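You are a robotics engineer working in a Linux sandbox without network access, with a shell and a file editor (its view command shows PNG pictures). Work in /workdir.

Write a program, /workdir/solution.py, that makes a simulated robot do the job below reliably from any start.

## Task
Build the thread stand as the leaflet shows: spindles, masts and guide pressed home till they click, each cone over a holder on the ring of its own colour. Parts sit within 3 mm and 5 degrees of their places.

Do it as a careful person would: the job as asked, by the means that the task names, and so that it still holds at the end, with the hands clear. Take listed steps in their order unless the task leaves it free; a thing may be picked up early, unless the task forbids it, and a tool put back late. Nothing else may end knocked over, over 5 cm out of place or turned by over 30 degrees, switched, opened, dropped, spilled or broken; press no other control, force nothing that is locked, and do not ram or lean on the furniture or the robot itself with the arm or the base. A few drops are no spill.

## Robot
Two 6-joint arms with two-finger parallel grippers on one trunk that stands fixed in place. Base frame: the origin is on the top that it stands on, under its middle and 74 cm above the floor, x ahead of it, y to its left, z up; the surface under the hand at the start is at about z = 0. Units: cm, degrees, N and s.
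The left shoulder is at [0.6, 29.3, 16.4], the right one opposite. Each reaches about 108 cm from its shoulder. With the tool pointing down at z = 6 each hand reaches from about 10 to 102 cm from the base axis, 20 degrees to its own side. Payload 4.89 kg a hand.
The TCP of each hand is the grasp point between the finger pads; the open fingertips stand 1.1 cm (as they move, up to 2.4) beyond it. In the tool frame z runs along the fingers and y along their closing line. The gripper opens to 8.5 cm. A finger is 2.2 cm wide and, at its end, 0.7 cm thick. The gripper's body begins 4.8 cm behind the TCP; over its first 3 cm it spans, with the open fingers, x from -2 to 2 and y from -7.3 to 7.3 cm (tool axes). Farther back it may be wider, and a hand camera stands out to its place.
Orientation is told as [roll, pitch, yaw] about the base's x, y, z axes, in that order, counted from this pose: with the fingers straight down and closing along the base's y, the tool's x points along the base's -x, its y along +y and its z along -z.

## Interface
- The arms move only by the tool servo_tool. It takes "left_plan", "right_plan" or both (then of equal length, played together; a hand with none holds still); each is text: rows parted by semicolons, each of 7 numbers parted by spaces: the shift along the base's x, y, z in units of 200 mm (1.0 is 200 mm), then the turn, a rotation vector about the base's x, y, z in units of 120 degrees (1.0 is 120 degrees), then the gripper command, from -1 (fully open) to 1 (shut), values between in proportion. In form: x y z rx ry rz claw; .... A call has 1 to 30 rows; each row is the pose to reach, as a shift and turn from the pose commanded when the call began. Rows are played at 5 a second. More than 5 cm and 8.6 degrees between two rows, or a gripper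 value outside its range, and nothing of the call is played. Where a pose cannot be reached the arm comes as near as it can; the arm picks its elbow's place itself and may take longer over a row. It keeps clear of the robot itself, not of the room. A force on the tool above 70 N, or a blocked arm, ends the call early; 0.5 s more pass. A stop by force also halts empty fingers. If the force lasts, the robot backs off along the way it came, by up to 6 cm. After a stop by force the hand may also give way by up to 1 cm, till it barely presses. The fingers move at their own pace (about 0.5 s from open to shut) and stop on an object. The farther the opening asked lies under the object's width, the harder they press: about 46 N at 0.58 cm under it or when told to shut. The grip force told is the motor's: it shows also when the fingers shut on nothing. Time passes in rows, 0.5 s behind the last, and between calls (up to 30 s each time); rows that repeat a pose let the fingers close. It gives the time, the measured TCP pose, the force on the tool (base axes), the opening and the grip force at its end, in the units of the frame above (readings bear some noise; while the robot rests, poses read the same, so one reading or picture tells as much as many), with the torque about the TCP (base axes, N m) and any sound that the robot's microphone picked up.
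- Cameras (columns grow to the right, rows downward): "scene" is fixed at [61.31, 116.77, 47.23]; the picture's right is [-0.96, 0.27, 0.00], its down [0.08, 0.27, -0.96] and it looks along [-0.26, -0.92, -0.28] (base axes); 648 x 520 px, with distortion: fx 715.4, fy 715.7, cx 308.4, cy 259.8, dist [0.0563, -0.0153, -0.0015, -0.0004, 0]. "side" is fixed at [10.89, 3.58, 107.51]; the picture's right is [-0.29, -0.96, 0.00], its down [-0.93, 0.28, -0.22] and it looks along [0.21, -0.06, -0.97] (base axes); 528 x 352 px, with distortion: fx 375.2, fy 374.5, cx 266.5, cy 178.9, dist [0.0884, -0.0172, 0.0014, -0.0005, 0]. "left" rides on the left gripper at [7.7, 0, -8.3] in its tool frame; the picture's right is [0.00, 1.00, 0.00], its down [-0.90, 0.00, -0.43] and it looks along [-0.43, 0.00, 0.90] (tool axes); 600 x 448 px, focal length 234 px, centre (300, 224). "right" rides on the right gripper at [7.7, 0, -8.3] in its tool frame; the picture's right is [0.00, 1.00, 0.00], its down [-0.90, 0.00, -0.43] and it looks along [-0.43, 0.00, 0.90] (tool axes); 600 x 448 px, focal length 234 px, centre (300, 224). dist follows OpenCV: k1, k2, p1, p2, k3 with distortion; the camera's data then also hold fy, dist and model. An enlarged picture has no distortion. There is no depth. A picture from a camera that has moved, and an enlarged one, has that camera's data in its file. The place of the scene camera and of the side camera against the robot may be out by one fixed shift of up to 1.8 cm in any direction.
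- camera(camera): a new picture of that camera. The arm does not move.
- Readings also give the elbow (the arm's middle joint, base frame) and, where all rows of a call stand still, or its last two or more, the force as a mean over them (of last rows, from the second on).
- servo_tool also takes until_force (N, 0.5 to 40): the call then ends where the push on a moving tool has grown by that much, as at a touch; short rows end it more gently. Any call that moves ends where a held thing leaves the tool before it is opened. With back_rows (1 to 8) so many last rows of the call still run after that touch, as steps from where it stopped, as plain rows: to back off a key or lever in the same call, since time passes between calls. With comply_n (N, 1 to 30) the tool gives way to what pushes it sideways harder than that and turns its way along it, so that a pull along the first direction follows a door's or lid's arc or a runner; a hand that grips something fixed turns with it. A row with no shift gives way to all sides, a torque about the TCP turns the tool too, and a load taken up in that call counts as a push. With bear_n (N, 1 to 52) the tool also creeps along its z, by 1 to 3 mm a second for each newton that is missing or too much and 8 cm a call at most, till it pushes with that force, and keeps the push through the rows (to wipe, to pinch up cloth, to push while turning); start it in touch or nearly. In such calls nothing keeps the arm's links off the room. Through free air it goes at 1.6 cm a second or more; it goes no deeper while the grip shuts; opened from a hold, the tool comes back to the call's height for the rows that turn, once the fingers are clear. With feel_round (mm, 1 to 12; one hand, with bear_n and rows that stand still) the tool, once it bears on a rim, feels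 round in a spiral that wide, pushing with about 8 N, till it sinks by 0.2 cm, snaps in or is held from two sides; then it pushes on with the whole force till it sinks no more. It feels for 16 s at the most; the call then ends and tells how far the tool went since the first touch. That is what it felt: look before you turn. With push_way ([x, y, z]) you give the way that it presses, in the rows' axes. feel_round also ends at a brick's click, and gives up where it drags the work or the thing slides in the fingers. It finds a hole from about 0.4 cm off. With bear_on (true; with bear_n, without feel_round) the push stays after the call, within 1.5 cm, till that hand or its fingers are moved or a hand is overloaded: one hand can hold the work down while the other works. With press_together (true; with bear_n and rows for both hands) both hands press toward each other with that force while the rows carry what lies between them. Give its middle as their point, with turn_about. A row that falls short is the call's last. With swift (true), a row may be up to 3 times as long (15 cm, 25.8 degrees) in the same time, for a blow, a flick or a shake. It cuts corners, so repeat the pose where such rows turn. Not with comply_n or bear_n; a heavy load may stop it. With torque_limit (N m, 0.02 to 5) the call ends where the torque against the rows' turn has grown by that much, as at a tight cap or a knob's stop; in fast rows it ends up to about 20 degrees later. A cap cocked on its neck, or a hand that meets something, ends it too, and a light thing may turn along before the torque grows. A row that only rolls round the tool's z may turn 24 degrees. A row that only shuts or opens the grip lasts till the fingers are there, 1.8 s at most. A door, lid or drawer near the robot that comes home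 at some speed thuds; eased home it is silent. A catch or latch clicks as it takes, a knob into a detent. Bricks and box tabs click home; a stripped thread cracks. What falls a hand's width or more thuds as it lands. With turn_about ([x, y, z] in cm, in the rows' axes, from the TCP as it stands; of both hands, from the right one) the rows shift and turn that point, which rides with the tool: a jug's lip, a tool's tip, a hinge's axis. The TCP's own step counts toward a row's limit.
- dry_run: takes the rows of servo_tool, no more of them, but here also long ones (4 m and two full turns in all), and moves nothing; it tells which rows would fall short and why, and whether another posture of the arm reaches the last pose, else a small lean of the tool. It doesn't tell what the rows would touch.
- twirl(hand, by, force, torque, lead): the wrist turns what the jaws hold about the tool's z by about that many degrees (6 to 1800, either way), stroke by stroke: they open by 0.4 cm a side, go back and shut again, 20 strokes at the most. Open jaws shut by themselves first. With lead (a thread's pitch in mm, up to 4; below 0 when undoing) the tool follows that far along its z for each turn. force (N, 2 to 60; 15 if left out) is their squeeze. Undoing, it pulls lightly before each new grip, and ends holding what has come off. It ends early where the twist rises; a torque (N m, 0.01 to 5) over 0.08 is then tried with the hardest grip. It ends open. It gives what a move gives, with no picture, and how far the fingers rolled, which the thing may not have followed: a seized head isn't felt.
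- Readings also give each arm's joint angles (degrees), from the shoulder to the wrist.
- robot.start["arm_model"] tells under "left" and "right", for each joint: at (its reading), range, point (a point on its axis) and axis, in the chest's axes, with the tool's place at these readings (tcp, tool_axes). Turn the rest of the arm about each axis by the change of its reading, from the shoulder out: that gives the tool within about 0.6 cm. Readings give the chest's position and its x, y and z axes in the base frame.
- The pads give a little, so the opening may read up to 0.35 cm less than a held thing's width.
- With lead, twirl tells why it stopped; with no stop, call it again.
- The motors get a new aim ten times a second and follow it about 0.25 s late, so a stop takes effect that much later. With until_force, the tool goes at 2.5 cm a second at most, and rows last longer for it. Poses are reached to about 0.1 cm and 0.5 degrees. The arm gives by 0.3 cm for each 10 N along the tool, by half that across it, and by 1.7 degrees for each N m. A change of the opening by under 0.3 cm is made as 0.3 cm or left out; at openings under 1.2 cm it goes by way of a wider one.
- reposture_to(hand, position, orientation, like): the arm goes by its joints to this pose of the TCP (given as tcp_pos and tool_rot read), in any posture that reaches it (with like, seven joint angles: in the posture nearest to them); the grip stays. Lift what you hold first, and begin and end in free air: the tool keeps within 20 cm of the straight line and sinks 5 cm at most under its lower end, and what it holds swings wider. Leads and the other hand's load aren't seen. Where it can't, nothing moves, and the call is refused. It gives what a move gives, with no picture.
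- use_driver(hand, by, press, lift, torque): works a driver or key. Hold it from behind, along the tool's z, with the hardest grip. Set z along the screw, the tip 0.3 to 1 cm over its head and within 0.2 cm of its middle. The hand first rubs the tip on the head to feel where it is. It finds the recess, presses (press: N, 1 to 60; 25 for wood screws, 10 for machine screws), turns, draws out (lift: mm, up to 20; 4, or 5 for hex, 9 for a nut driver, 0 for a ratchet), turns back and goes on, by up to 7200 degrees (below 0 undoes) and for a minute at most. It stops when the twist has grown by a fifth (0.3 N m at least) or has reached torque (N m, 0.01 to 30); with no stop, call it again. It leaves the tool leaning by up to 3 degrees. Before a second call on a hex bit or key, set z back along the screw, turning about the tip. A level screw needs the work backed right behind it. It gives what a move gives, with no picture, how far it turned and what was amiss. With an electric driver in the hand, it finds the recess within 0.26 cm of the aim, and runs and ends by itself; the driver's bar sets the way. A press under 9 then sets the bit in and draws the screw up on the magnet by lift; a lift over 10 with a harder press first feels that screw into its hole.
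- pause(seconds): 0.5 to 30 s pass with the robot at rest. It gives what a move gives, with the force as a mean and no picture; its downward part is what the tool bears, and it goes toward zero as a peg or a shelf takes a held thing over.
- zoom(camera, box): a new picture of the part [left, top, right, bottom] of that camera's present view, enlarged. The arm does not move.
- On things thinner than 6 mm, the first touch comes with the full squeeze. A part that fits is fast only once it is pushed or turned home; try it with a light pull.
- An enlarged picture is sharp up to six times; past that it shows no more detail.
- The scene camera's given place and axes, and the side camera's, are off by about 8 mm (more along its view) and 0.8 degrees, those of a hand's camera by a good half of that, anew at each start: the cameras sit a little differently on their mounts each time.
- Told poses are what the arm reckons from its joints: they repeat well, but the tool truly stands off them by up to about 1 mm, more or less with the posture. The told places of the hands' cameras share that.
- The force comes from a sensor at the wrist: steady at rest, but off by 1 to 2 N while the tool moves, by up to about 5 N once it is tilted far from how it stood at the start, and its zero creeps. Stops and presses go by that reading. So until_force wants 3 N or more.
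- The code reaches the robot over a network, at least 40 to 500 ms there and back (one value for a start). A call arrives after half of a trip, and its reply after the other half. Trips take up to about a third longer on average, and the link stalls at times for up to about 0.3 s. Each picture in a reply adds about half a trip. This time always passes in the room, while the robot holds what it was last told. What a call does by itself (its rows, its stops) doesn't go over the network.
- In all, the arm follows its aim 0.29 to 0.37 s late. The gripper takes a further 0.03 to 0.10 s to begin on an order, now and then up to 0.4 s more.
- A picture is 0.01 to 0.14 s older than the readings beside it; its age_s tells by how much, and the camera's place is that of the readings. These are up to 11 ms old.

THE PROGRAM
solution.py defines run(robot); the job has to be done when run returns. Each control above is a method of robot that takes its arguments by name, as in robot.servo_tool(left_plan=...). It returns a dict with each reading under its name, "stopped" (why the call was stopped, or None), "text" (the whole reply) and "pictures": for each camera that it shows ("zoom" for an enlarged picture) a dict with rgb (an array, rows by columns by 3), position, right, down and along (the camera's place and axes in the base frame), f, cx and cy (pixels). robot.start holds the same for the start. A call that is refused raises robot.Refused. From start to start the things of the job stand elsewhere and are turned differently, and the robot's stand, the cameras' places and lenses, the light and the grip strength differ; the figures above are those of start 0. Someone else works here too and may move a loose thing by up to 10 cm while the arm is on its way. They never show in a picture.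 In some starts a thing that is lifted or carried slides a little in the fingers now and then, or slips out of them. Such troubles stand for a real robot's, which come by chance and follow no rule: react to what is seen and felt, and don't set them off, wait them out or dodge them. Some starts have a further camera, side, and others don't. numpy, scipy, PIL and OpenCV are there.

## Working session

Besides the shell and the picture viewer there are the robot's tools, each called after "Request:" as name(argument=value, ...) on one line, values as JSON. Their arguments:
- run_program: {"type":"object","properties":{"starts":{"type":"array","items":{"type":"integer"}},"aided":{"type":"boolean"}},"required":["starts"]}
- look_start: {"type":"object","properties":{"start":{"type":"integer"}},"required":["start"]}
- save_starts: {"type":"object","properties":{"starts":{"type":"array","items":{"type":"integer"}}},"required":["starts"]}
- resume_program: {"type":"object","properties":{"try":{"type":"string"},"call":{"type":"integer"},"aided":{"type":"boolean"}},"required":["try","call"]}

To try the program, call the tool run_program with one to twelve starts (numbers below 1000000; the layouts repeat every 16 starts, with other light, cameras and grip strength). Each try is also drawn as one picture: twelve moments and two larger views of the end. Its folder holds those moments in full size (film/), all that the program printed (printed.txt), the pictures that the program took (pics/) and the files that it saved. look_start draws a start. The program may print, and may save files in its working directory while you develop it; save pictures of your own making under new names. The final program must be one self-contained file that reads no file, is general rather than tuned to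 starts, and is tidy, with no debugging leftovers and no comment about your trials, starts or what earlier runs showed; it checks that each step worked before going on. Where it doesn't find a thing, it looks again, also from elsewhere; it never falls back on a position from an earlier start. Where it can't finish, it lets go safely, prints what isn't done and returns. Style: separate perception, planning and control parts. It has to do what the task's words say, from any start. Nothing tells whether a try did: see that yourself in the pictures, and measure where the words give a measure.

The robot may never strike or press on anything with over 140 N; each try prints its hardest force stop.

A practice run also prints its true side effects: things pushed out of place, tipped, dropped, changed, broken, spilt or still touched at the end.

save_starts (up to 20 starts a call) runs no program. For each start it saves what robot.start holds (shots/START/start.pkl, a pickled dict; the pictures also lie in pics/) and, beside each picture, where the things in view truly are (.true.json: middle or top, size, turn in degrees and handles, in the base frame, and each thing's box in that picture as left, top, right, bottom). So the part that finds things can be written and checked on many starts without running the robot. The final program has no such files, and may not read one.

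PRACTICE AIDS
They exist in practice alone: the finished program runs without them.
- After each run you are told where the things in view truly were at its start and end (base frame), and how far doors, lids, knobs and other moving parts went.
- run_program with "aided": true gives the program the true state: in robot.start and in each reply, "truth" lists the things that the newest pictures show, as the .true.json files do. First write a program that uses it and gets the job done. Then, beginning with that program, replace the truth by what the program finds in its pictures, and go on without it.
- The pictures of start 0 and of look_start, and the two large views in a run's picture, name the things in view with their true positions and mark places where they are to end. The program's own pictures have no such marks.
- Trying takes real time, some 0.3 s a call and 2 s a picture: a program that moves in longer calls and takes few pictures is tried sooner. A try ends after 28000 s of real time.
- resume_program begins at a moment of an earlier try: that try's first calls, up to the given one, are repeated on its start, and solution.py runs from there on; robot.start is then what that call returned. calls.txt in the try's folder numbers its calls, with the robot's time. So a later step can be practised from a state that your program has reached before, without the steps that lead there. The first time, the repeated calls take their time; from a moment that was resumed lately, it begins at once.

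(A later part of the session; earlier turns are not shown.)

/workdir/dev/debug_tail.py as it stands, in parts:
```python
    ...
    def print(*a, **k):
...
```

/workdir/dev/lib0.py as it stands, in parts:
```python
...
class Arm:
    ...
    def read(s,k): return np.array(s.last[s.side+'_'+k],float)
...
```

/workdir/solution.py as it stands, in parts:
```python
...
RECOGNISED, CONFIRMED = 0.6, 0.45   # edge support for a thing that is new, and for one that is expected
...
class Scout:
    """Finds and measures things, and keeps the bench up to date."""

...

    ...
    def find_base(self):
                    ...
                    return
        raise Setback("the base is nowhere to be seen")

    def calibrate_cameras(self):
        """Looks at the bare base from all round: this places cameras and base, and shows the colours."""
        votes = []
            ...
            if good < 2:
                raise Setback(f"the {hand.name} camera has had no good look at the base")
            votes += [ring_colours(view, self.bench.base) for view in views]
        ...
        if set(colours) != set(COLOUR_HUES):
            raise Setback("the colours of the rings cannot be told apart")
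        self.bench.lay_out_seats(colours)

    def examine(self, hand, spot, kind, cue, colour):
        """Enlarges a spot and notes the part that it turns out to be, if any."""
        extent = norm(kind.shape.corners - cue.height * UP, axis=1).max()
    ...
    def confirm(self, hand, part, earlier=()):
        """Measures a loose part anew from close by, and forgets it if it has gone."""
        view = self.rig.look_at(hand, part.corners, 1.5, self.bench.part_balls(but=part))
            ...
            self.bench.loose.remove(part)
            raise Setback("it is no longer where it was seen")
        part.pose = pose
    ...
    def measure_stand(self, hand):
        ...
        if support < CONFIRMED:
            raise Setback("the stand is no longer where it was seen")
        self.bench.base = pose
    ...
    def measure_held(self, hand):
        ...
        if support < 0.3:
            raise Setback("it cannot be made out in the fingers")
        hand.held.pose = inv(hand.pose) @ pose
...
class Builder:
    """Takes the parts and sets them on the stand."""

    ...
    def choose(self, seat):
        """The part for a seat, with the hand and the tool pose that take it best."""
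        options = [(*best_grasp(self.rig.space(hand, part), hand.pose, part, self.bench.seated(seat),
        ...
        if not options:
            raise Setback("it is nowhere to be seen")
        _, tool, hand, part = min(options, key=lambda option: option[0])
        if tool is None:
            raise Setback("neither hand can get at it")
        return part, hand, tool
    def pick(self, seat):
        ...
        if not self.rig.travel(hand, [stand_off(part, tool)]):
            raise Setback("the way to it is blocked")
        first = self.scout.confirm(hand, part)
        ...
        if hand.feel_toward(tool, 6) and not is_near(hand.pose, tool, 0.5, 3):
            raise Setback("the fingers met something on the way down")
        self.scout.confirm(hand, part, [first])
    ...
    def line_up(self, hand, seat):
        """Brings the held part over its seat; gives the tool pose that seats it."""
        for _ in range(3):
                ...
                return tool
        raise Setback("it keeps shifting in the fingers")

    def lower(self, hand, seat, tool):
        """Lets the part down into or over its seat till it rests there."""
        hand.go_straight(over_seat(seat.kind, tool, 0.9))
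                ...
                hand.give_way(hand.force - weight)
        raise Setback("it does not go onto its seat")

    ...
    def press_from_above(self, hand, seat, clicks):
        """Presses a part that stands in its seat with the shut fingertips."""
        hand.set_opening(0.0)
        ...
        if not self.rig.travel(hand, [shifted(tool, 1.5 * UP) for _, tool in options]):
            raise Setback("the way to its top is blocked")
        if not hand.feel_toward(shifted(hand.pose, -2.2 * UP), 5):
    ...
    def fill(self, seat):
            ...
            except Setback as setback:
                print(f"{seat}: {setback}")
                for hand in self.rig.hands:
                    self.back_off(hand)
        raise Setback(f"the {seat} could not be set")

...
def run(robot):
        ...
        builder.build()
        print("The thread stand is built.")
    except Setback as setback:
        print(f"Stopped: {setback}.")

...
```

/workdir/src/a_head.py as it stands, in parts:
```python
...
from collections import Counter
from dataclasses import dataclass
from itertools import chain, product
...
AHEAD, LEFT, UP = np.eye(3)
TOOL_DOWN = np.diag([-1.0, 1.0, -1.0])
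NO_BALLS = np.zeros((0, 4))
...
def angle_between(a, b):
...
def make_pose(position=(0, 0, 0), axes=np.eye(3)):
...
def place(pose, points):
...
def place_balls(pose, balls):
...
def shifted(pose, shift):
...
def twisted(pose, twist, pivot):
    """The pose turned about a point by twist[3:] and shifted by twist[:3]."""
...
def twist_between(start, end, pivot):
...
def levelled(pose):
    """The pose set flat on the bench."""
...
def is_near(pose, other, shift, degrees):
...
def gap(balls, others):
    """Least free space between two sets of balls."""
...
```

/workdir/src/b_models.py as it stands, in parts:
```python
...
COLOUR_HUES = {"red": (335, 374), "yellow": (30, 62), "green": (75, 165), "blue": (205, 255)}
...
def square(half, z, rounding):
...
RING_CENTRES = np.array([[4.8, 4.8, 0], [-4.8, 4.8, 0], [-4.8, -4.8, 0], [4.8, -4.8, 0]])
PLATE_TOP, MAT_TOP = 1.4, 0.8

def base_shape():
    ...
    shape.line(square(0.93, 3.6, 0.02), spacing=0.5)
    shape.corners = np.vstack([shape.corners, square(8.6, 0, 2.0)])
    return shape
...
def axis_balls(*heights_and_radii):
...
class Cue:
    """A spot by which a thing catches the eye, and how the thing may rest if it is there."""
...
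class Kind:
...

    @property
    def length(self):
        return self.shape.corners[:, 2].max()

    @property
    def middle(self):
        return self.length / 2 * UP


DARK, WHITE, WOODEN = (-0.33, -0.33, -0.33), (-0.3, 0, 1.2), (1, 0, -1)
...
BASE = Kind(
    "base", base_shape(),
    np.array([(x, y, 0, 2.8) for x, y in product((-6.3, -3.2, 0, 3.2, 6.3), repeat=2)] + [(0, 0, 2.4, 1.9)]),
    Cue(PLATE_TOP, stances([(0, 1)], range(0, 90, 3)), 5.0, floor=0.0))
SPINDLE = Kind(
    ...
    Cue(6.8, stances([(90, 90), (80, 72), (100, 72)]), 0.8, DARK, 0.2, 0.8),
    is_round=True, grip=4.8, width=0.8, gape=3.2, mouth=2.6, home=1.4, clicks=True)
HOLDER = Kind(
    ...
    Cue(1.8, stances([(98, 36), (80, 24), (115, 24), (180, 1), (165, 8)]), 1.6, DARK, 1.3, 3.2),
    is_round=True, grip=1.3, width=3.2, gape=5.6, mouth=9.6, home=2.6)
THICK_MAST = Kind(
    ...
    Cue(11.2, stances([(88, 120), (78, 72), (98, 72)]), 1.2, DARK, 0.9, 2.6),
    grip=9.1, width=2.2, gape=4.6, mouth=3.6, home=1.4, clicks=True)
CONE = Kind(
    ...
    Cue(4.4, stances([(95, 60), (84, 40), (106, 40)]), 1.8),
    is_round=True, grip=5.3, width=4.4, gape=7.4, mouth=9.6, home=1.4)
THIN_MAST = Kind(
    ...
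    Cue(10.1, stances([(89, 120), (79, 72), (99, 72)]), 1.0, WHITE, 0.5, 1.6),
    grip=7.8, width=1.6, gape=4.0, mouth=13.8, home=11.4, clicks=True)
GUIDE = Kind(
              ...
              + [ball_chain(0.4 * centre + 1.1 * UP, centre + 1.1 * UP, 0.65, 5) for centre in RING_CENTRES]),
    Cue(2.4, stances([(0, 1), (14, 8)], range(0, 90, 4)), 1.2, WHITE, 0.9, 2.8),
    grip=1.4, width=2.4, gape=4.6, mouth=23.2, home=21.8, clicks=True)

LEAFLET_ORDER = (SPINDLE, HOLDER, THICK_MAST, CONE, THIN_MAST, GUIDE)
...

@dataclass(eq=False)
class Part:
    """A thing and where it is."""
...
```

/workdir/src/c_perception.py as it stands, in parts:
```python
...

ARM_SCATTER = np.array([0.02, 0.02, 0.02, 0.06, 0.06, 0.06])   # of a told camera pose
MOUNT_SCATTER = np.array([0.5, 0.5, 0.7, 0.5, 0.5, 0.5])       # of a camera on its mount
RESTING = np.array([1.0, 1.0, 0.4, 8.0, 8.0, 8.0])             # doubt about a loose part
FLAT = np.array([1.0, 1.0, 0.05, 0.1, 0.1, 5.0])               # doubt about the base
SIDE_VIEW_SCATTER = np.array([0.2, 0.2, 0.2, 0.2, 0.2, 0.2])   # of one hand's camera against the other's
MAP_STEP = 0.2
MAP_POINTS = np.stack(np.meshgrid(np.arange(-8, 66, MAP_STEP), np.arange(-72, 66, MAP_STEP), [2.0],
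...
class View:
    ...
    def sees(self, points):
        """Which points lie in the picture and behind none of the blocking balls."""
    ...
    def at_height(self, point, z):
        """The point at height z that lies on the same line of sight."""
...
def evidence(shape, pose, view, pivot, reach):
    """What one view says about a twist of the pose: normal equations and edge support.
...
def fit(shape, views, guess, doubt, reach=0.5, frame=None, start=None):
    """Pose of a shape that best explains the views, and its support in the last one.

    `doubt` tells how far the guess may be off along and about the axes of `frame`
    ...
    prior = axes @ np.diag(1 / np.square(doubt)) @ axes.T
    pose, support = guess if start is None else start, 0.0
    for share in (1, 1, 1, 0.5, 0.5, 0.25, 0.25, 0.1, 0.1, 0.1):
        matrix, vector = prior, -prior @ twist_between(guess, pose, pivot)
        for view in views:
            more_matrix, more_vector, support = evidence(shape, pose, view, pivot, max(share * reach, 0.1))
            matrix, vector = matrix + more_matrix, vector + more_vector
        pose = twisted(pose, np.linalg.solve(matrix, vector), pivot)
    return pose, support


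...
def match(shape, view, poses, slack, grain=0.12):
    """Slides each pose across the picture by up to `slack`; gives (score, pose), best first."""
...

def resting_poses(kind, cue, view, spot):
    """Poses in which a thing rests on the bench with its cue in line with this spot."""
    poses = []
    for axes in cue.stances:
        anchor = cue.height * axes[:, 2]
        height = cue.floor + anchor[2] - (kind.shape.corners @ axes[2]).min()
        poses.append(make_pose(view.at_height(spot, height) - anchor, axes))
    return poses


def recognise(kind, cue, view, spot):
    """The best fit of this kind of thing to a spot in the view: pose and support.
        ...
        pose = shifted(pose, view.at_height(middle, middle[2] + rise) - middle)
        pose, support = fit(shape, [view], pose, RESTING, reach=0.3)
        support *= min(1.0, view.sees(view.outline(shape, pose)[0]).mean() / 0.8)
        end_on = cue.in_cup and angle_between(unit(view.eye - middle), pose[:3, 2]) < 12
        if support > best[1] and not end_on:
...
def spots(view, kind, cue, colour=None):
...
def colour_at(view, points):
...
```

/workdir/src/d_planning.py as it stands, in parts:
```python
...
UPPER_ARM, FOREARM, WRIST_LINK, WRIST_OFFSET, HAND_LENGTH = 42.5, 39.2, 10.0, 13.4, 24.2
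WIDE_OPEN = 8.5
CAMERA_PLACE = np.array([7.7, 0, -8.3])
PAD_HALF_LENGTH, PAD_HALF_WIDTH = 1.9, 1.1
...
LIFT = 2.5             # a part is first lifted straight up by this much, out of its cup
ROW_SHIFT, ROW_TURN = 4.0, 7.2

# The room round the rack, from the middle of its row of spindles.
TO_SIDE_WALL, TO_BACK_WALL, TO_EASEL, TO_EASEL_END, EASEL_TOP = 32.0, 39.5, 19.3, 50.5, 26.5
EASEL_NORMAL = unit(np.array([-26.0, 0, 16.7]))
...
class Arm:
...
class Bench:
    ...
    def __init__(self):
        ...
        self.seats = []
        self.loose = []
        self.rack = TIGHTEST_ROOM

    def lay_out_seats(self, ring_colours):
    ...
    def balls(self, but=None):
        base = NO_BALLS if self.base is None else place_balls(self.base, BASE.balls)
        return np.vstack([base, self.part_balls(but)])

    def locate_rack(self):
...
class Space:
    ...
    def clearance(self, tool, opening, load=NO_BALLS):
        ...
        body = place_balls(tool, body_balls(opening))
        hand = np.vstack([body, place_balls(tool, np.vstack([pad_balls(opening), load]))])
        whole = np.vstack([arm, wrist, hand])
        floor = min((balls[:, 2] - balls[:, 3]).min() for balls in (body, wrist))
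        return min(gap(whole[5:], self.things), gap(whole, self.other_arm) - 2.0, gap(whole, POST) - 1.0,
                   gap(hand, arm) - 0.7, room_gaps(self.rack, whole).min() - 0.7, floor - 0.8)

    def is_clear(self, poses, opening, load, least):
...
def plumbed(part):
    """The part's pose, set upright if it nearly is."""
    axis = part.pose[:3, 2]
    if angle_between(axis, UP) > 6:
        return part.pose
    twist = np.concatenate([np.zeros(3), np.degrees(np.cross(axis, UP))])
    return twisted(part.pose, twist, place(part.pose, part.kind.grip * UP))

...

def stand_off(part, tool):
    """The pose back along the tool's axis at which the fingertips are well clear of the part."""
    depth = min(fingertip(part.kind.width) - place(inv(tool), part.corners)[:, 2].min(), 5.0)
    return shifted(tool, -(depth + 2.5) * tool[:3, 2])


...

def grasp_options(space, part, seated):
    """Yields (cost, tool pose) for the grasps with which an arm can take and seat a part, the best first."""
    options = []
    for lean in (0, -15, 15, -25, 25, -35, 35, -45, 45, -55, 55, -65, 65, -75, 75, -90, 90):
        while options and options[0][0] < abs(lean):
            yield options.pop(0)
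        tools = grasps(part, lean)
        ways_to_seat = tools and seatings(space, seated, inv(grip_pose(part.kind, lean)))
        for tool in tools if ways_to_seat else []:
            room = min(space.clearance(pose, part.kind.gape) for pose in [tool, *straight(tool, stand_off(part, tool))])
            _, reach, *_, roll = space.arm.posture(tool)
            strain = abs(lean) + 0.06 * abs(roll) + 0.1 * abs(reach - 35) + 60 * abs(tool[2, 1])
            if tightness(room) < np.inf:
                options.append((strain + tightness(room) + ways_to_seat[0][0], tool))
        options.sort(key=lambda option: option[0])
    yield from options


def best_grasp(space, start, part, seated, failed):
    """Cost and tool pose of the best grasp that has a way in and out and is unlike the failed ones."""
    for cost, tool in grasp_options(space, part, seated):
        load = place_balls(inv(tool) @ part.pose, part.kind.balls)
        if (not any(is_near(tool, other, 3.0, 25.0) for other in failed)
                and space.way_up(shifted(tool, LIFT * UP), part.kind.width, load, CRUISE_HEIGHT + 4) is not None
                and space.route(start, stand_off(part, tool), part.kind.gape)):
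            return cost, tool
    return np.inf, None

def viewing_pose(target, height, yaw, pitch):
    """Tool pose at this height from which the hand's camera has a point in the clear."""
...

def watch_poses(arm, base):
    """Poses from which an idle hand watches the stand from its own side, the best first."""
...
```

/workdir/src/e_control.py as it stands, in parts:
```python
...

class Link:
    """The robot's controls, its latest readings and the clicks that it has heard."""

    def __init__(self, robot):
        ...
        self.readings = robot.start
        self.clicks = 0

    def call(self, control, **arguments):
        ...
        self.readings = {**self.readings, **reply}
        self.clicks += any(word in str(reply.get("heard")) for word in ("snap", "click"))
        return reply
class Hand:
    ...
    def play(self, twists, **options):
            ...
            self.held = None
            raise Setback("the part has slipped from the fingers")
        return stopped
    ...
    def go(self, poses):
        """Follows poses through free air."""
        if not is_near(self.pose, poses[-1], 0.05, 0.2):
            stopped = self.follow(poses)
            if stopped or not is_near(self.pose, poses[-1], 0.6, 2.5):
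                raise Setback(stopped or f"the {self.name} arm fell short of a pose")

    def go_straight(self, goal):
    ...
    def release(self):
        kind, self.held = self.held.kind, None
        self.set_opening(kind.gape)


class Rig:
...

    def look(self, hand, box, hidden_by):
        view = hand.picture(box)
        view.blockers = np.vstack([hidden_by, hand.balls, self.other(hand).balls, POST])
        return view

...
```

```bash
cd /workdir && cp -r src src_v1 && python3 - <<'E'
def edit(p,*pairs):
    s=open(p).read()
    for a,b in pairs:
        assert s.count(a)==1,(p,a,s.count(a))
        s=s.replace(a,b)
    open(p,'w').write(s)
open('dev/ed.py','w').write('''def edit(p,*pairs):
    p='/workdir/'+p; s=open(p).read()
    for a,b in pairs:
        assert s.count(a)==1,(p,a,s.count(a))
        s=s.replace(a,b)
    open(p,'w').write(s)
def between(p,a,b,new):
    p='/workdir/'+p; s=open(p).read(); i=s.index(a); j=s.index(b,i) if b else len(s)
    open(p,'w').write(s[:i]+new+s[j:])
''')
import sys; sys.path.insert(0,'dev')
from ed import *
edit('src/b_models.py',
("""    np.array([(x, y, 0, 2.8) for x, y in product((-6.3, -3.2, 0, 3.2, 6.3), repeat=2)] + [(0, 0, 2.4, 1.9)]),
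""","""    np.array([(x, y, 0, PLATE_TOP) for x, y in product(np.linspace(-7.5, 7.5, 12), repeat=2)]
             + [(x, y, 1.5, 1.2) for x, y, _ in RING_CENTRES] + [(0, 0, 2.3, 1.8)]),
"""),
("gape=3.2","gape=2.6"),("gape=5.6","gape=5.2"),("width=2.2, gape=4.6","width=2.2, gape=4.0"),("gape=7.4","gape=6.6"),("width=1.6, gape=4.0","width=1.6, gape=3.4"),("width=2.4, gape=4.6","width=2.4, gape=4.2"),
("PLATE_TOP, MAT_TOP = 1.4, 0.8","PLATE_HALF, PLATE_TOP, MAT_TOP = 8.6, 1.4, 0.8"),("square(8.6, 0, 2.0)","square(PLATE_HALF, 0, 2.0)"),
("""    Cue(2.4, stances([(0, 1), (14, 8)], range(0, 90, 4)), 1.2, WHITE, 0.9, 2.8),
""","""    Cue(2.4, stances([(0, 1), (14, 8)], range(0, 90, 4)), 1.2, WHITE, 0.9, 2.8),
    Cue(2.4, stances([(22, 12), (36, 16)], range(0, 90, 6)), 1.2, WHITE, 0.9, 2.8),
"""),
("""    @property
    def balls(self):
        return place_balls(self.pose, self.kind.balls)
""","""    @property
    def tilt(self):
        return angle_between(self.pose[:3, 2], UP)

    @property
    def balls(self):
        return place_balls(self.pose, self.kind.balls)
"""))
edit('src/c_perception.py',
('''    """Pose of a shape that best explains the views, and its support in the last one.
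''','''    """Pose of a shape that best explains the views, and its support in each of them.
'''),
("""    pose, support = guess if start is None else start, 0.0
    for share in (1, 1, 1, 0.5, 0.5, 0.25, 0.25, 0.1, 0.1, 0.1):
        matrix, vector = prior, -prior @ twist_between(guess, pose, pivot)
        for view in views:
            more_matrix, more_vector, support = evidence(shape, pose, view, pivot, max(share * reach, 0.1))
            matrix, vector = matrix + more_matrix, vector + more_vector
        pose = twisted(pose, np.linalg.solve(matrix, vector), pivot)
    return pose, support
""","""    pose = guess if start is None else start
    for share in (1, 1, 1, 0.5, 0.5, 0.25, 0.25, 0.1, 0.1, 0.1):
        matrices, vectors, supports = zip(*(evidence(shape, pose, view, pivot, max(share * reach, 0.1))
                                            for view in views))
        pull = sum(vectors) - prior @ twist_between(guess, pose, pivot)
        pose = twisted(pose, np.linalg.solve(sum(matrices) + prior, pull), pivot)
    return pose, supports
"""),
("""        pose, support = fit(shape, [view], pose, RESTING, reach=0.3)
""","""        pose, (support,) = fit(shape, [view], pose, RESTING, reach=0.3)
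"""),
('''def resting_poses(kind, cue, view, spot):
    """Poses in which a thing rests on the bench with its cue in line with this spot."""
    poses = []
    for axes in cue.stances:
        anchor = cue.height * axes[:, 2]
        height = cue.floor + anchor[2] - (kind.shape.corners @ axes[2]).min()
        poses.append(make_pose(view.at_height(spot, height) - anchor, axes))
    return poses
''','''def track(shape, views, guess, doubt, frame=None):
    """Like `fit`, for a thing that may also have slid and turned by a few times the doubt."""
    results = [fit(shape, views, guess, doubt, frame=frame)]
    if min(results[0][1]) < SURE:
        centre = make_pose(place(guess, shape.corners.mean(axis=0))) if frame is None else frame
        turns = [k * angle * axis for angle, axis in zip(doubt[3:], centre[:3, :3].T)
                 for k in np.arange(-3, 3.5, 0.5)]
        poses = [twisted(guess, np.append(np.zeros(3), vector), centre[:3, 3]) for vector in turns]
        results += [fit(shape, views, guess, doubt, 0.3, frame, start)
                    for view in views for _, start in match(shape, view, poses, 1.5)[:2]]
    return max(results, key=lambda result: sum(result[1]))


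def resting_poses(kind, cue, view, spot):
    """Poses in which a thing rests on the cue's floor with the cue in line with this spot."""
    poses = []
    for axes in cue.stances:
        anchor = cue.height * axes[:, 2]
        height = cue.floor + anchor[2] - (kind.shape.corners @ axes[2]).min()
        poses.append(make_pose(view.at_height(spot, height) - anchor, axes))
    return poses
'''),
("ARM_SCATTER = np","SURE, RECOGNISED, CONFIRMED, TRACED = 0.7, 0.6, 0.45, 0.3   # levels of edge support\nARM_SCATTER = np"),
("end_on = cue.in_cup and angle_between","end_on = kind.standing.in_cup and angle_between"))
edit('src/d_planning.py',
("""        self.loose = []
        self.rack""","""        self.loose = []
        self.empty_cups = NO_BALLS
        self.rack"""),
("""        return np.vstack([base, self.part_balls(but)])
""","""        return np.vstack([base, self.empty_cups, self.part_balls(but)])

    def take(self, part):
        self.loose.remove(part)
        if part.in_cup:
            self.empty_cups = np.vstack([self.empty_cups, place_balls(part.pose, axis_balls((0.3, 1.5)))])

    def is_over_plate(self, point):
        return abs(place(inv(self.base), point)[:2]).max() < PLATE_HALF
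"""),
("""        hand = np.vstack([body, place_balls(tool, np.vstack([pad_balls(opening), load]))])
        whole = np.vstack([arm, wrist, hand])
        floor = min((balls[:, 2] - balls[:, 3]).min() for balls in (body, wrist))
        return min(gap(whole[5:], self.things), gap(whole, self.other_arm) - 2.0, gap(whole, POST) - 1.0,
                   gap(hand, arm) - 0.7, room_gaps(self.rack, whole).min() - 0.7, floor - 0.8)
""","""        hand = np.vstack([body, place_balls(tool, pad_balls(opening))])
        load = place_balls(tool, load)
        whole = np.vstack([arm, wrist, hand, load])
        floor = min((balls[:, 2] - balls[:, 3]).min() for balls in (body, wrist))
        itself = min(gap(hand, arm) - 2.6, gap(wrist, arm[:UPPER_BALLS]) - 3.7, gap(load, arm) - 0.7,
                     gap(whole, POST) - 1.8, gap(whole, self.other_arm) - 3.0)
        return min(gap(whole[COLUMN_BALLS:], self.things), 4 * itself,
                   room_gaps(self.rack, whole).min() - 0.7, floor - 0.8)
"""),
("WIDE_OPEN = 8.5\n","COLUMN_BALLS, UPPER_BALLS = 5, 19   # how many of an arm's balls reach up to its shoulder, and to its elbow\nWIDE_OPEN = 8.5\n"),
("""    axis = part.pose[:3, 2]
    if angle_between(axis, UP) > 6:
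        return part.pose
    twist = np.concatenate([np.zeros(3), np.degrees(np.cross(axis, UP))])
""","""    if part.tilt > 6:
        return part.pose
    twist = np.concatenate([np.zeros(3), np.degrees(np.cross(part.pose[:3, 2], UP))])
"""),
('''    """The pose back along the tool's axis at which the fingertips are well clear of the part."""
    depth = min(fingertip(part.kind.width) - place(inv(tool), part.corners)[:, 2].min(), 5.0)
    return shifted(tool, -(depth + 2.5) * tool[:3, 2])
''','''    """The pose above a grasp at which the fingertips are well clear of the part."""
    depth = part.corners[:, 2].max() - place(tool, fingertip(part.kind.width) * UP)[2]
    return shifted(tool, (depth + 2.5) * UP)
'''))
between('src/d_planning.py','def grasp_options','def best_grasp','''def grasp_options(space, part, seated):
    """Yields (cost, tool pose) for the grasps that an arm can make, the best first.

    Those with which the part cannot be seated, but only put down elsewhere, come last.
    """
    options = []
    for lean in LEANS:
        while options and options[0][0] < abs(lean):
            yield options.pop(0)
        tools = grasps(part, lean)
        ways_to_seat = tools and seatings(space, seated, inv(grip_pose(part.kind, lean)))
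        onward = ways_to_seat[0][0] if ways_to_seat else REGRASP_COST
        for tool in tools:
            room = space.clearance(tool, part.kind.gape)
            if room > 0:
                room = min(room, *(space.clearance(pose, part.kind.gape)
                                   for pose in straight(tool, stand_off(part, tool))))
            _, reach, *_, roll = space.arm.posture(tool)
            slant = max(abs(lean), angle_between(tool[:3, 2], -UP)) + 60 * abs(tool[2, 1])
            if tightness(room) < np.inf:
                options.append((slant + 0.06 * abs(roll) + 0.1 * abs(reach - 35) + tightness(room) + onward, tool))
        options.sort(key=lambda option: option[0])
    yield from options


''')
edit('src/d_planning.py',
("ROW_SHIFT, ROW_TURN = 4.0, 7.2\n","ROW_SHIFT, ROW_TURN = 4.0, 7.2\nLEANS = [0] + [sign * lean for lean in (*range(15, 85, 10), 90, 110, 130, 145) for sign in (-1, 1)]\nREGRASP_COST = 120\n"),
("def viewing_pose(",'''def put_down_poses(space, held):
    """Tool poses that stand a held part on a free spot of the bench or, failing that, lay it there."""
    spots_by_room = sorted(product(range(20, 48, 4), range(-24, 25, 4), [1.0], [0.0]),
                           key=lambda ball: -min(gap(np.array([ball]), np.vstack([space.things, POST])),
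                                                 room_gaps(space.rack, np.array([ball]))[0]))
    upright = np.degrees(np.arctan2(held.pose[0, 2], -held.pose[2, 2]))
    pitches = [upright - 90, upright + 90] if held.kind.standing.in_cup else [upright, upright - 90, upright + 90]
    for pitch, spot in product(pitches, spots_by_room[:8]):
        axes = hand_axes(space.arm.posture(make_pose(spot[:3], TOOL_DOWN))[0], pitch)
        height = -(held.corners @ axes[2]).min()
        tool = make_pose([*(spot[:2] - (axes @ held.middle)[:2]), height], axes)
        if abs(pitch) < 80 and space.clearance(tool, held.kind.gape) > 0:
            yield tool


def viewing_pose('''),
("def watch_poses(",'''def close_lookouts(arm, point):
    """For each of several directions, the poses from which a hand looks at a place, the nearest first."""
    return [[viewing_pose(point * (1, 1, 0), height, yaw * arm.side, pitch) for height in (20, 26, 32)]
            for yaw, pitch in ((-20, 15), (-100, -15), (0, 45), (70, -10), (0, -15), (-90, 45))]


def watch_poses('''))
edit('src/e_control.py',
('''class Link:''','''class Lost(Setback):
    """A part is no longer where it was."""

    def __init__(self, why, place):
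        super().__init__(why)
        self.place = place


class Link:'''),
("""raise Setback("the part has slipped from the fingers")""","""raise Lost("it has slipped from the fingers", self.pose[:3, 3])"""),
("""        if not is_near(self.pose, poses[-1], 0.05, 0.2):
            stopped = self.follow(poses)
            if stopped or not is_near(self.pose, poses[-1], 0.6, 2.5):
                raise Setback(stopped or f"the {self.name} arm fell short of a pose")
""","""        goal = poses[-1]
        if is_near(self.pose, goal, 0.05, 0.2):
            return
        stopped = self.follow(poses)
        if not stopped and not is_near(self.pose, goal, 0.3, 1.5) and is_near(self.pose, goal, 3.0, 8.0):
            stopped = self.follow(straight(self.pose, goal))
        if stopped or not is_near(self.pose, goal, 0.6, 2.5):
            raise Setback(stopped or f"the {self.name} arm fell short of a pose")
"""),
("""        kind, self.held = self.held.kind, None
        self.set_opening(kind.gape)
""",'''        """Opens the fingers; gives the part where it was let go."""
        part, self.held = replace(self.held, pose=self.pose @ self.held.pose), None
        self.set_opening(part.kind.gape)
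        return part
'''))
edit('src/a_head.py',("import dataclass","import dataclass, replace"))
E
cat > src/f_job.py <<'E'
# =============================================================================
# The job
# =============================================================================

IN_FINGERS = np.array([0.6, 0.15, 0.6, 4.0, 8.0, 4.0])
ON_SEAT = np.array([0.5, 0.5, 0.1, 0.5, 0.5, 5.0])
ATTEMPTS = 10
SEAT_TOLERANCE = 0.22


class Scout:
    """Finds and measures things, and keeps the bench up to date."""

    def __init__(self, rig):
        self.rig, self.bench = rig, rig.bench
        self.dismissed = []

    def tour(self, near=None):
        """Yields a hand at each lookout: first round this place, then all over the bench."""
        rig = self.rig
        stops = [(hand, [pose]) for poses in zip(*(lookouts(hand.arm) for hand in rig.hands))
                 for hand, pose in zip(rig.hands, poses)]
        if near is not None:
            hand = max(rig.hands, key=lambda hand: hand.arm.side * near[1])
            stops = [(hand, poses) for poses in close_lookouts(hand.arm, near)] + stops
        for hand, poses in stops:
            if rig.travel(hand, poses) or rig.park(rig.other(hand)) and rig.travel(hand, poses):
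                hand.set_opening(WIDE_OPEN)
                yield hand

    def find_base(self):
        for hand in chain(self.rig.hands, self.tour()):
            for spot in spots(self.rig.look(hand, None, NO_BALLS), BASE, BASE.standing)[:3]:
                view = self.rig.look_at(hand, spot[None], 13.0, NO_BALLS)
                pose, support = recognise(BASE, BASE.standing, view, spot)
                if support > RECOGNISED:
                    self.bench.base = pose
                    return
        raise Setback("the base is nowhere to be seen")

    def calibrate_cameras(self):
        """Looks at the bare base from all round: this places cameras and base, and shows the colours."""
        votes = []
        for hand in self.rig.hands:
            self.rig.park(self.rig.other(hand))
            corners = place(self.bench.base, BASE.shape.corners)
            views = [self.rig.look_at(hand, corners, 0.5, NO_BALLS)
                     for pose in calibration_poses(hand.arm, self.bench.base) if self.rig.travel(hand, [pose])]
            hand.mount, self.bench.base, good = calibrate(views, self.bench.base)
            if good < 2:
                raise Setback(f"the {hand.name} camera has had no good look at the base")
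            votes += [ring_colours(view, self.bench.base) for view in views]
        colours = max(votes, key=votes.count)
        if set(colours) != set(COLOUR_HUES):
            raise Setback("the colours of the rings cannot be told apart")
        self.bench.lay_out_seats(colours)

    def examine(self, hand, spot, kind, cue, colour):
        """Enlarges a spot and notes the part that it turns out to be, if any."""
        extent = norm(kind.shape.corners - cue.height * UP, axis=1).max()
        view = self.rig.look_at(hand, spot[None], extent + cue.slack + 0.5, self.bench.part_balls())
        pose, support = recognise(kind, cue, view, spot)
        if support > RECOGNISED:
            part = Part(kind, pose, colour, cue.in_cup)
            if (gap(part.balls, self.bench.loose_balls()) > -1.5 and part.corners[:, 2].min() > -0.8
                    and colour in (None, colour_at(view, part.balls[:3, :3]))):
                self.bench.loose.append(part)
                return True
        self.dismissed.append((cue.stances, spot))
        return False

    def leads(self, view, kind, cue, colour):
        """Spots in a view that nothing known explains; those dismissed before come last."""
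        height = cue.floor + (cue.height if cue is kind.standing else kind.width / 2)
        found = [view.at_height(spot, height) for spot in spots(view, kind, cue, colour)]
        found = [spot for spot in found if room_gaps(self.bench.rack, np.append(spot, 0)[None]) > -2]
        return sorted(found, key=lambda spot: sum(stances is cue.stances and norm(spot - other) < 1.5
                                                  for stances, other in self.dismissed))

    def seek(self, hand, view, kind, cue, colour):
        """Follows up the leads that a view gives to parts of one kind."""
        misses = 0
        for spot in self.leads(view, kind, cue, colour):
            if misses > 2 or (kind, colour) not in self.bench.missing():
                return
            view.blockers = self.bench.part_balls()
            raised = view.at_height(spot, spot[2] + PLATE_TOP)
            if not view.sees(spot[None]):
                continue
            if not self.bench.is_over_plate(raised):
                misses += not self.examine(hand, spot, kind, cue, colour)
            elif self.thorough and not cue.in_cup:
                misses += not self.examine(hand, raised, kind, replace(cue, floor=cue.floor + PLATE_TOP), colour)

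    def survey(self):
        """Finds the parts as they stand at first."""
        self.thorough = False
        for hand in self.tour():
            view = self.rig.look(hand, None, NO_BALLS)
            for kind, colour in self.bench.missing():
                self.seek(hand, copy(view), kind, kind.standing, colour)
                self.bench.locate_rack()
            if not self.bench.missing():
                return

    def search(self, kind, near):
        """Seeks the missing parts of a kind, however they have come to rest, also on free seats."""
        self.thorough = True
        for hand in self.tour(near):
            for box in (MIDDLE_BOX, None):
                view = self.rig.look(hand, box, NO_BALLS)
                for _, colour in [wanted for wanted in self.bench.missing() if wanted[0] is kind]:
                    for seat in self.bench.seats:
                        foot = self.bench.seated(seat).pose[:3, 3]
                        if (box and near is not None and seat.kind is kind and not seat.filled
                                and norm((foot - near)[:2]) < 5 and view.sees(foot[None])):
                            self.examine(hand, foot, kind, seat_cue(kind), colour)
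                    for cue in (kind.fallen, kind.standing):
                        self.seek(hand, copy(view), kind, cue, colour)
                if all(wanted is not kind for wanted, _ in self.bench.missing()):
                    return

    def confirm(self, hand, part, earlier=()):
        """Measures a loose part anew from close by, and forgets it if it has gone."""
        view = self.rig.look_at(hand, part.corners, 1.5, self.bench.part_balls(but=part))
        pose, supports = track(part.in_cup or part.kind.shape, [*earlier, view], part.pose, RESTING)
        if max(supports) < CONFIRMED or supports[-1] < TRACED:
            self.bench.loose.remove(part)
            raise Lost("it is no longer where it was seen", part.middle)
        part.pose = pose
        return view

    def measure_on_stand(self, hand, part, doubt, frame=None):
        """Pose of a part at the stand and its best support, as both hands see it against the stand."""
        bench, shape = self.bench, self.bench.stand_shape()
        corners = np.vstack([place(bench.base, shape.corners), part.corners])
        others = bench.loose_balls(but=part)
        front, side = (self.rig.look_at(eye, corners, 0.0, np.vstack([others, part.balls]))
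                       for eye in (hand, self.rig.other(hand)))
        bench.base, supports = locate_stand(shape, front, side, bench.base)
        if max(supports) < CONFIRMED:
            raise Setback("the stand is no longer where it was seen")
        side.blockers = self.rig.blockers(bench.part_balls(but=part))
        close = self.rig.look_at(hand, part.corners, 1.0, bench.part_balls(but=part))
        pose, supports = track(part.kind.shape, [side, close], part.pose, doubt, frame)
        return pose, max(supports)

    def measure_held(self, hand):
        part = replace(hand.held, pose=hand.pose @ hand.held.pose)
        pose, support = self.measure_on_stand(hand, part, IN_FINGERS, hand.pose)
        if support < TRACED:
            raise Setback("it cannot be made out in the fingers")
        hand.held.pose = inv(hand.pose) @ pose

    def measure_released(self, hand, part):
        part.pose, support = self.measure_on_stand(hand, part, ON_SEAT)
        if support < CONFIRMED:
            self.bench.loose.remove(part)
            raise Lost("it is not to be seen on its seat", part.middle)


class Builder:
    """Takes the parts and sets them on the stand."""

    def __init__(self, robot):
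        self.rig = Rig(robot)
        self.bench = self.rig.bench
        self.scout = Scout(self.rig)
        self.failed_grasps = []
        self.misses = 0

    def choose(self, seat):
        """The part for a seat, with the hand and the tool pose that take it best."""
        parts = [part for part in self.bench.loose if seat.takes(part)]
        parts = [part for part in parts if self.bench.is_over_plate(part.middle)] or parts
        options = [(*best_grasp(self.rig.space(hand, part), hand.pose, part, self.bench.seated(seat),
                                self.failed_grasps), hand, part) for part in parts for hand in self.rig.hands]
        if not options:
            raise Setback("it is nowhere to be seen")
        _, tool, hand, part = min(options, key=lambda option: option[0])
        if tool is None:
            raise Setback("neither hand can get at it")
        return part, hand, tool

    def pick(self, seat):
        part, hand, tool = self.choose(seat)
        self.rig.park(self.rig.other(hand))
        hand.set_opening(part.kind.gape)
        if not self.rig.travel(hand, [stand_off(part, tool)]):
            raise Setback("the way to it is blocked")
        first = self.scout.confirm(hand, part)
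        tool = nearest_grasp(part, tool)
        self.failed_grasps.append(tool)
        hand.go_straight(shifted(stand_off(part, tool), -1.2 * UP))
        if hand.feel_toward(shifted(tool, -0.4 * (part.tilt > 60) * UP), 6):
            if hand.pose[2, 3] > tool[2, 3] + 1.0:
                raise Setback("the fingers met something on the way down")
            hand.go_straight(shifted(hand.pose, (0.08 + fingertip(part.kind.width) - fingertip(part.kind.gape)) * UP))
        self.scout.confirm(hand, part, [first])
        hand.grip(part)
        self.failed_grasps.pop()
        self.bench.take(part)
        self.rig.link.clicked = False
        hand.go_straight(shifted(hand.pose, LIFT * UP))
        return hand

    def let_go(self, hand):
        part = hand.release()
        self.bench.loose.append(part)
        return part

    def put_down(self, hand):
        tools = put_down_poses(self.rig.space(hand), hand.held)
        if not self.rig.travel(hand, (shifted(tool, LIFT * UP) for tool in tools)):
            raise Setback("there is no room to put it down")
        hand.feel_toward(shifted(hand.pose, -(LIFT + 1.0) * UP), 4, 0.25)
        hand.go_straight(stand_off(self.let_go(hand), hand.pose))

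    def line_up(self, hand, seat):
        """Brings the held part over its seat; gives the tool pose that seats it."""
        for _ in range(3):
            options = seatings(self.rig.space(hand), self.bench.seated(seat), hand.held.pose)
            if not self.rig.travel(hand, [over_seat(seat.kind, tool) for _, tool in options]):
                self.put_down(hand)
                raise Setback("it had to be put down for another grasp")
            self.scout.measure_held(hand)
            tool = nearest_seating(self.bench.seated(seat), hand.pose, hand.held.pose)
            if is_near(hand.pose, over_seat(seat.kind, tool), 1.0, 6.0):
                return tool
        raise Setback("it keeps shifting in the fingers")

    def lower(self, hand, seat, tool):
        """Lets the part down into or over its seat till it rests there."""
        hand.go_straight(over_seat(seat.kind, tool, 0.9))
        hand.go_straight(over_seat(seat.kind, tool, 0.4))
        weight = hand.force
        for force in (5, 10, 10, 12):
            hand.feel_toward(shifted(hand.pose, (tool[2, 3] - 0.3 - hand.pose[2, 3]) * UP), force, 0.25)
            height = hand.pose[2, 3] - tool[2, 3]
            if height < 0.45 or self.rig.link.clicked:
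                return
            if height < seat.kind.mouth - seat.kind.home - 0.15:
                hand.give_way(hand.force - weight)
            elif self.misses:
                hand.feel_for_hole()
            else:
                break
        self.misses += 1
        raise Setback("it does not go onto its seat")

    def press_in_grip(self, hand):
        for force in (12, 22, 32):
            if self.rig.link.clicked or not hand.feel_toward(shifted(hand.pose, -(0.5 + force / 25) * UP), force, 0.13):
                return

    def press_from_above(self, hand, part):
        """Presses a part that stands in its seat with the shut fingertips."""
        hand.set_opening(0.0)
        under_tips = make_pose((part.kind.length + fingertip(0.0)) * UP, TOOL_DOWN)
        options = seatings(self.rig.space(hand, part), part, under_tips)
        if not self.rig.travel(hand, [shifted(tool, 1.5 * UP) for _, tool in options]):
            raise Setback("the way to its top is blocked")
        if hand.feel_toward(shifted(hand.pose, -2.2 * UP), 5):
            for force in (25, 38, 52):
                if not self.rig.link.clicked:
                    hand.bear_down(force)
        hand.go_straight(shifted(hand.pose, 3.0 * UP))

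    def set_down(self, hand, seat):
        self.lower(hand, seat, self.line_up(hand, seat))
        if seat.kind.clicks:
            self.press_in_grip(hand)
        part = self.let_go(hand)
        part.pose = self.bench.seated(seat).pose
        hand.go_straight(stand_off(part, hand.pose))
        if not seat.kind.clicks:
            self.scout.measure_released(hand, part)
        elif not self.rig.link.clicked:
            self.press_from_above(hand, part)

    def accept_seated(self, kind):
        """Counts a loose part that sits right on a free seat as built in."""
        for seat, part in product(self.bench.seats, list(self.bench.loose)):
            if seat.kind is kind and not seat.filled and seat.takes(part):
                off = part.middle - self.bench.seated(seat).middle
                sits = norm(off[:2]) < SEAT_TOLERANCE and abs(off[2]) < 0.3 and part.tilt < 5
                if self.rig.link.clicked and norm(off) < 1.0 if kind.clicks else sits:
                    self.bench.loose.remove(part)
                    seat.filled, self.rig.link.clicked = True, False

    def back_off(self):
        for hand in self.rig.hands:
            if self.rig.space(hand).clearance(hand.pose, hand.opening, hand.load) < 1.0:
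                hand.follow(straight(hand.pose, shifted(hand.pose, 3 * UP), 1.5))

    def fill(self, seat):
        self.failed_grasps, self.misses, near = [], 0, None
        for _ in range(ATTEMPTS):
            try:
                self.back_off()
                hand = next((hand for hand in self.rig.hands if hand.held), None)
                if not hand and (near is not None or not any(map(seat.takes, self.bench.loose))):
                    self.scout.search(seat.kind, near)
                    self.accept_seated(seat.kind)
                    near = None
                if not seat.filled:
                    self.set_down(hand or self.pick(seat), seat)
            except Setback as setback:
                print(f"{seat}: {setback}")
                near = setback.place if isinstance(setback, Lost) else near
            self.accept_seated(seat.kind)
            if seat.filled:
                return
        raise Setback(f"the {seat} could not be set")

    def park_both(self):
        for hand in self.rig.hands + self.rig.hands[:1]:
            self.rig.park(hand)

    def build(self):
        self.park_both()
        self.scout.find_base()
        self.scout.calibrate_cameras()
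        self.scout.survey()
        self.park_both()
        for seat in self.bench.seats:
            if not seat.filled:
                self.fill(seat)
        self.park_both()


def run(robot):
    builder = Builder(robot)
    try:
        builder.build()
        print("The thread stand is built.")
    except Setback as setback:
        print(f"Stopped: {setback}.")
E
python3 - <<'E'
import sys; sys.path.insert(0,'/workdir/dev')
from ed import *
edit('src/a_head.py',("from dataclasses","from copy import copy\nfrom dataclasses"))
edit('src/b_models.py',("@dataclass(eq=False)\nclass Part",'''def seat_cue(kind):
    """How a part stands that has fallen into or over a seat of its kind."""
    return Cue(0.0, stances([(0, 1), (5, 8)], [0] if kind.is_round else range(0, 90, 6)), 0.6, floor=kind.home)


@dataclass(eq=False)
class Part'''))
edit('src/c_perception.py',("def resting_poses(",'''def locate_stand(shape, front, side, guess):
    """The stand's pose as the working hand sees it, and its supports; puts the side view in line with that."""
    pose, supports = track(shape, [side, front], levelled(guess), FLAT)
    pose = fit(shape, [front], pose, np.minimum(FLAT, SIDE_VIEW_SCATTER / 2), reach=0.2)[0]
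    seen, (support,) = fit(shape, [side], pose, SIDE_VIEW_SCATTER, reach=0.3)
    side.pose = pose @ inv(seen) @ side.pose
    return pose, (support, *supports)


def resting_poses('''),("MAP_STEP = 0.2","MIDDLE_BOX = [150, 76, 450, 300]   # the part of a picture round what a hand looks at\nMAP_STEP = 0.2"))
edit('src/d_planning.py',("def stand_off(",'''def nearest_grasp(part, tool):
    """The grasp of a part, as it now lies, that is most like this one."""
    return max((grasp for lean in LEANS for grasp in grasps(part, lean)),
               key=lambda grasp: (grasp * tool)[:3, :3].sum() - 0.5 * grasp[2, 1] ** 2, default=tool)


def stand_off('''))
edit('src/e_control.py',("and the clicks that it has heard","and whether it has heard a click"),("self.clicks = 0","self.clicked = False"),("self.clicks += any","self.clicked |= any"),
("""    def look(self, hand, box, hidden_by):
        view = hand.picture(box)
        view.blockers = np.vstack([hidden_by, hand.balls, self.other(hand).balls, POST])
""","""    def blockers(self, things):
        return np.vstack([things, POST] + [hand.balls for hand in self.hands])

    def look(self, hand, box, hidden_by):
        view = hand.picture(box)
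        view.blockers = self.blockers(hidden_by)
"""))
E
cat /workdir/dev/t2.py | head -12
```

```text
import pickle,time,sys,json,glob
exec(''.join(open('../src/'+f).read() for f in ('a_head.py','b_models.py','c_perception.py','d_planning.py')))
np.set_printoptions(suppress=True,linewidth=200,precision=1)
def truth(s):
    out={}
    for f in glob.glob(f'../shots/{s}/pics/*.true.json'):
        d=json.load(open(f))
        for t in (d['things'] if isinstance(d,dict) else d):
            out[(t['name'],tuple(t['centre']))]=t
    return list(out.values())
if __name__=='__main__':
  print(open('../shots/0/pics/000_side.true.json').read()[:1500])
```

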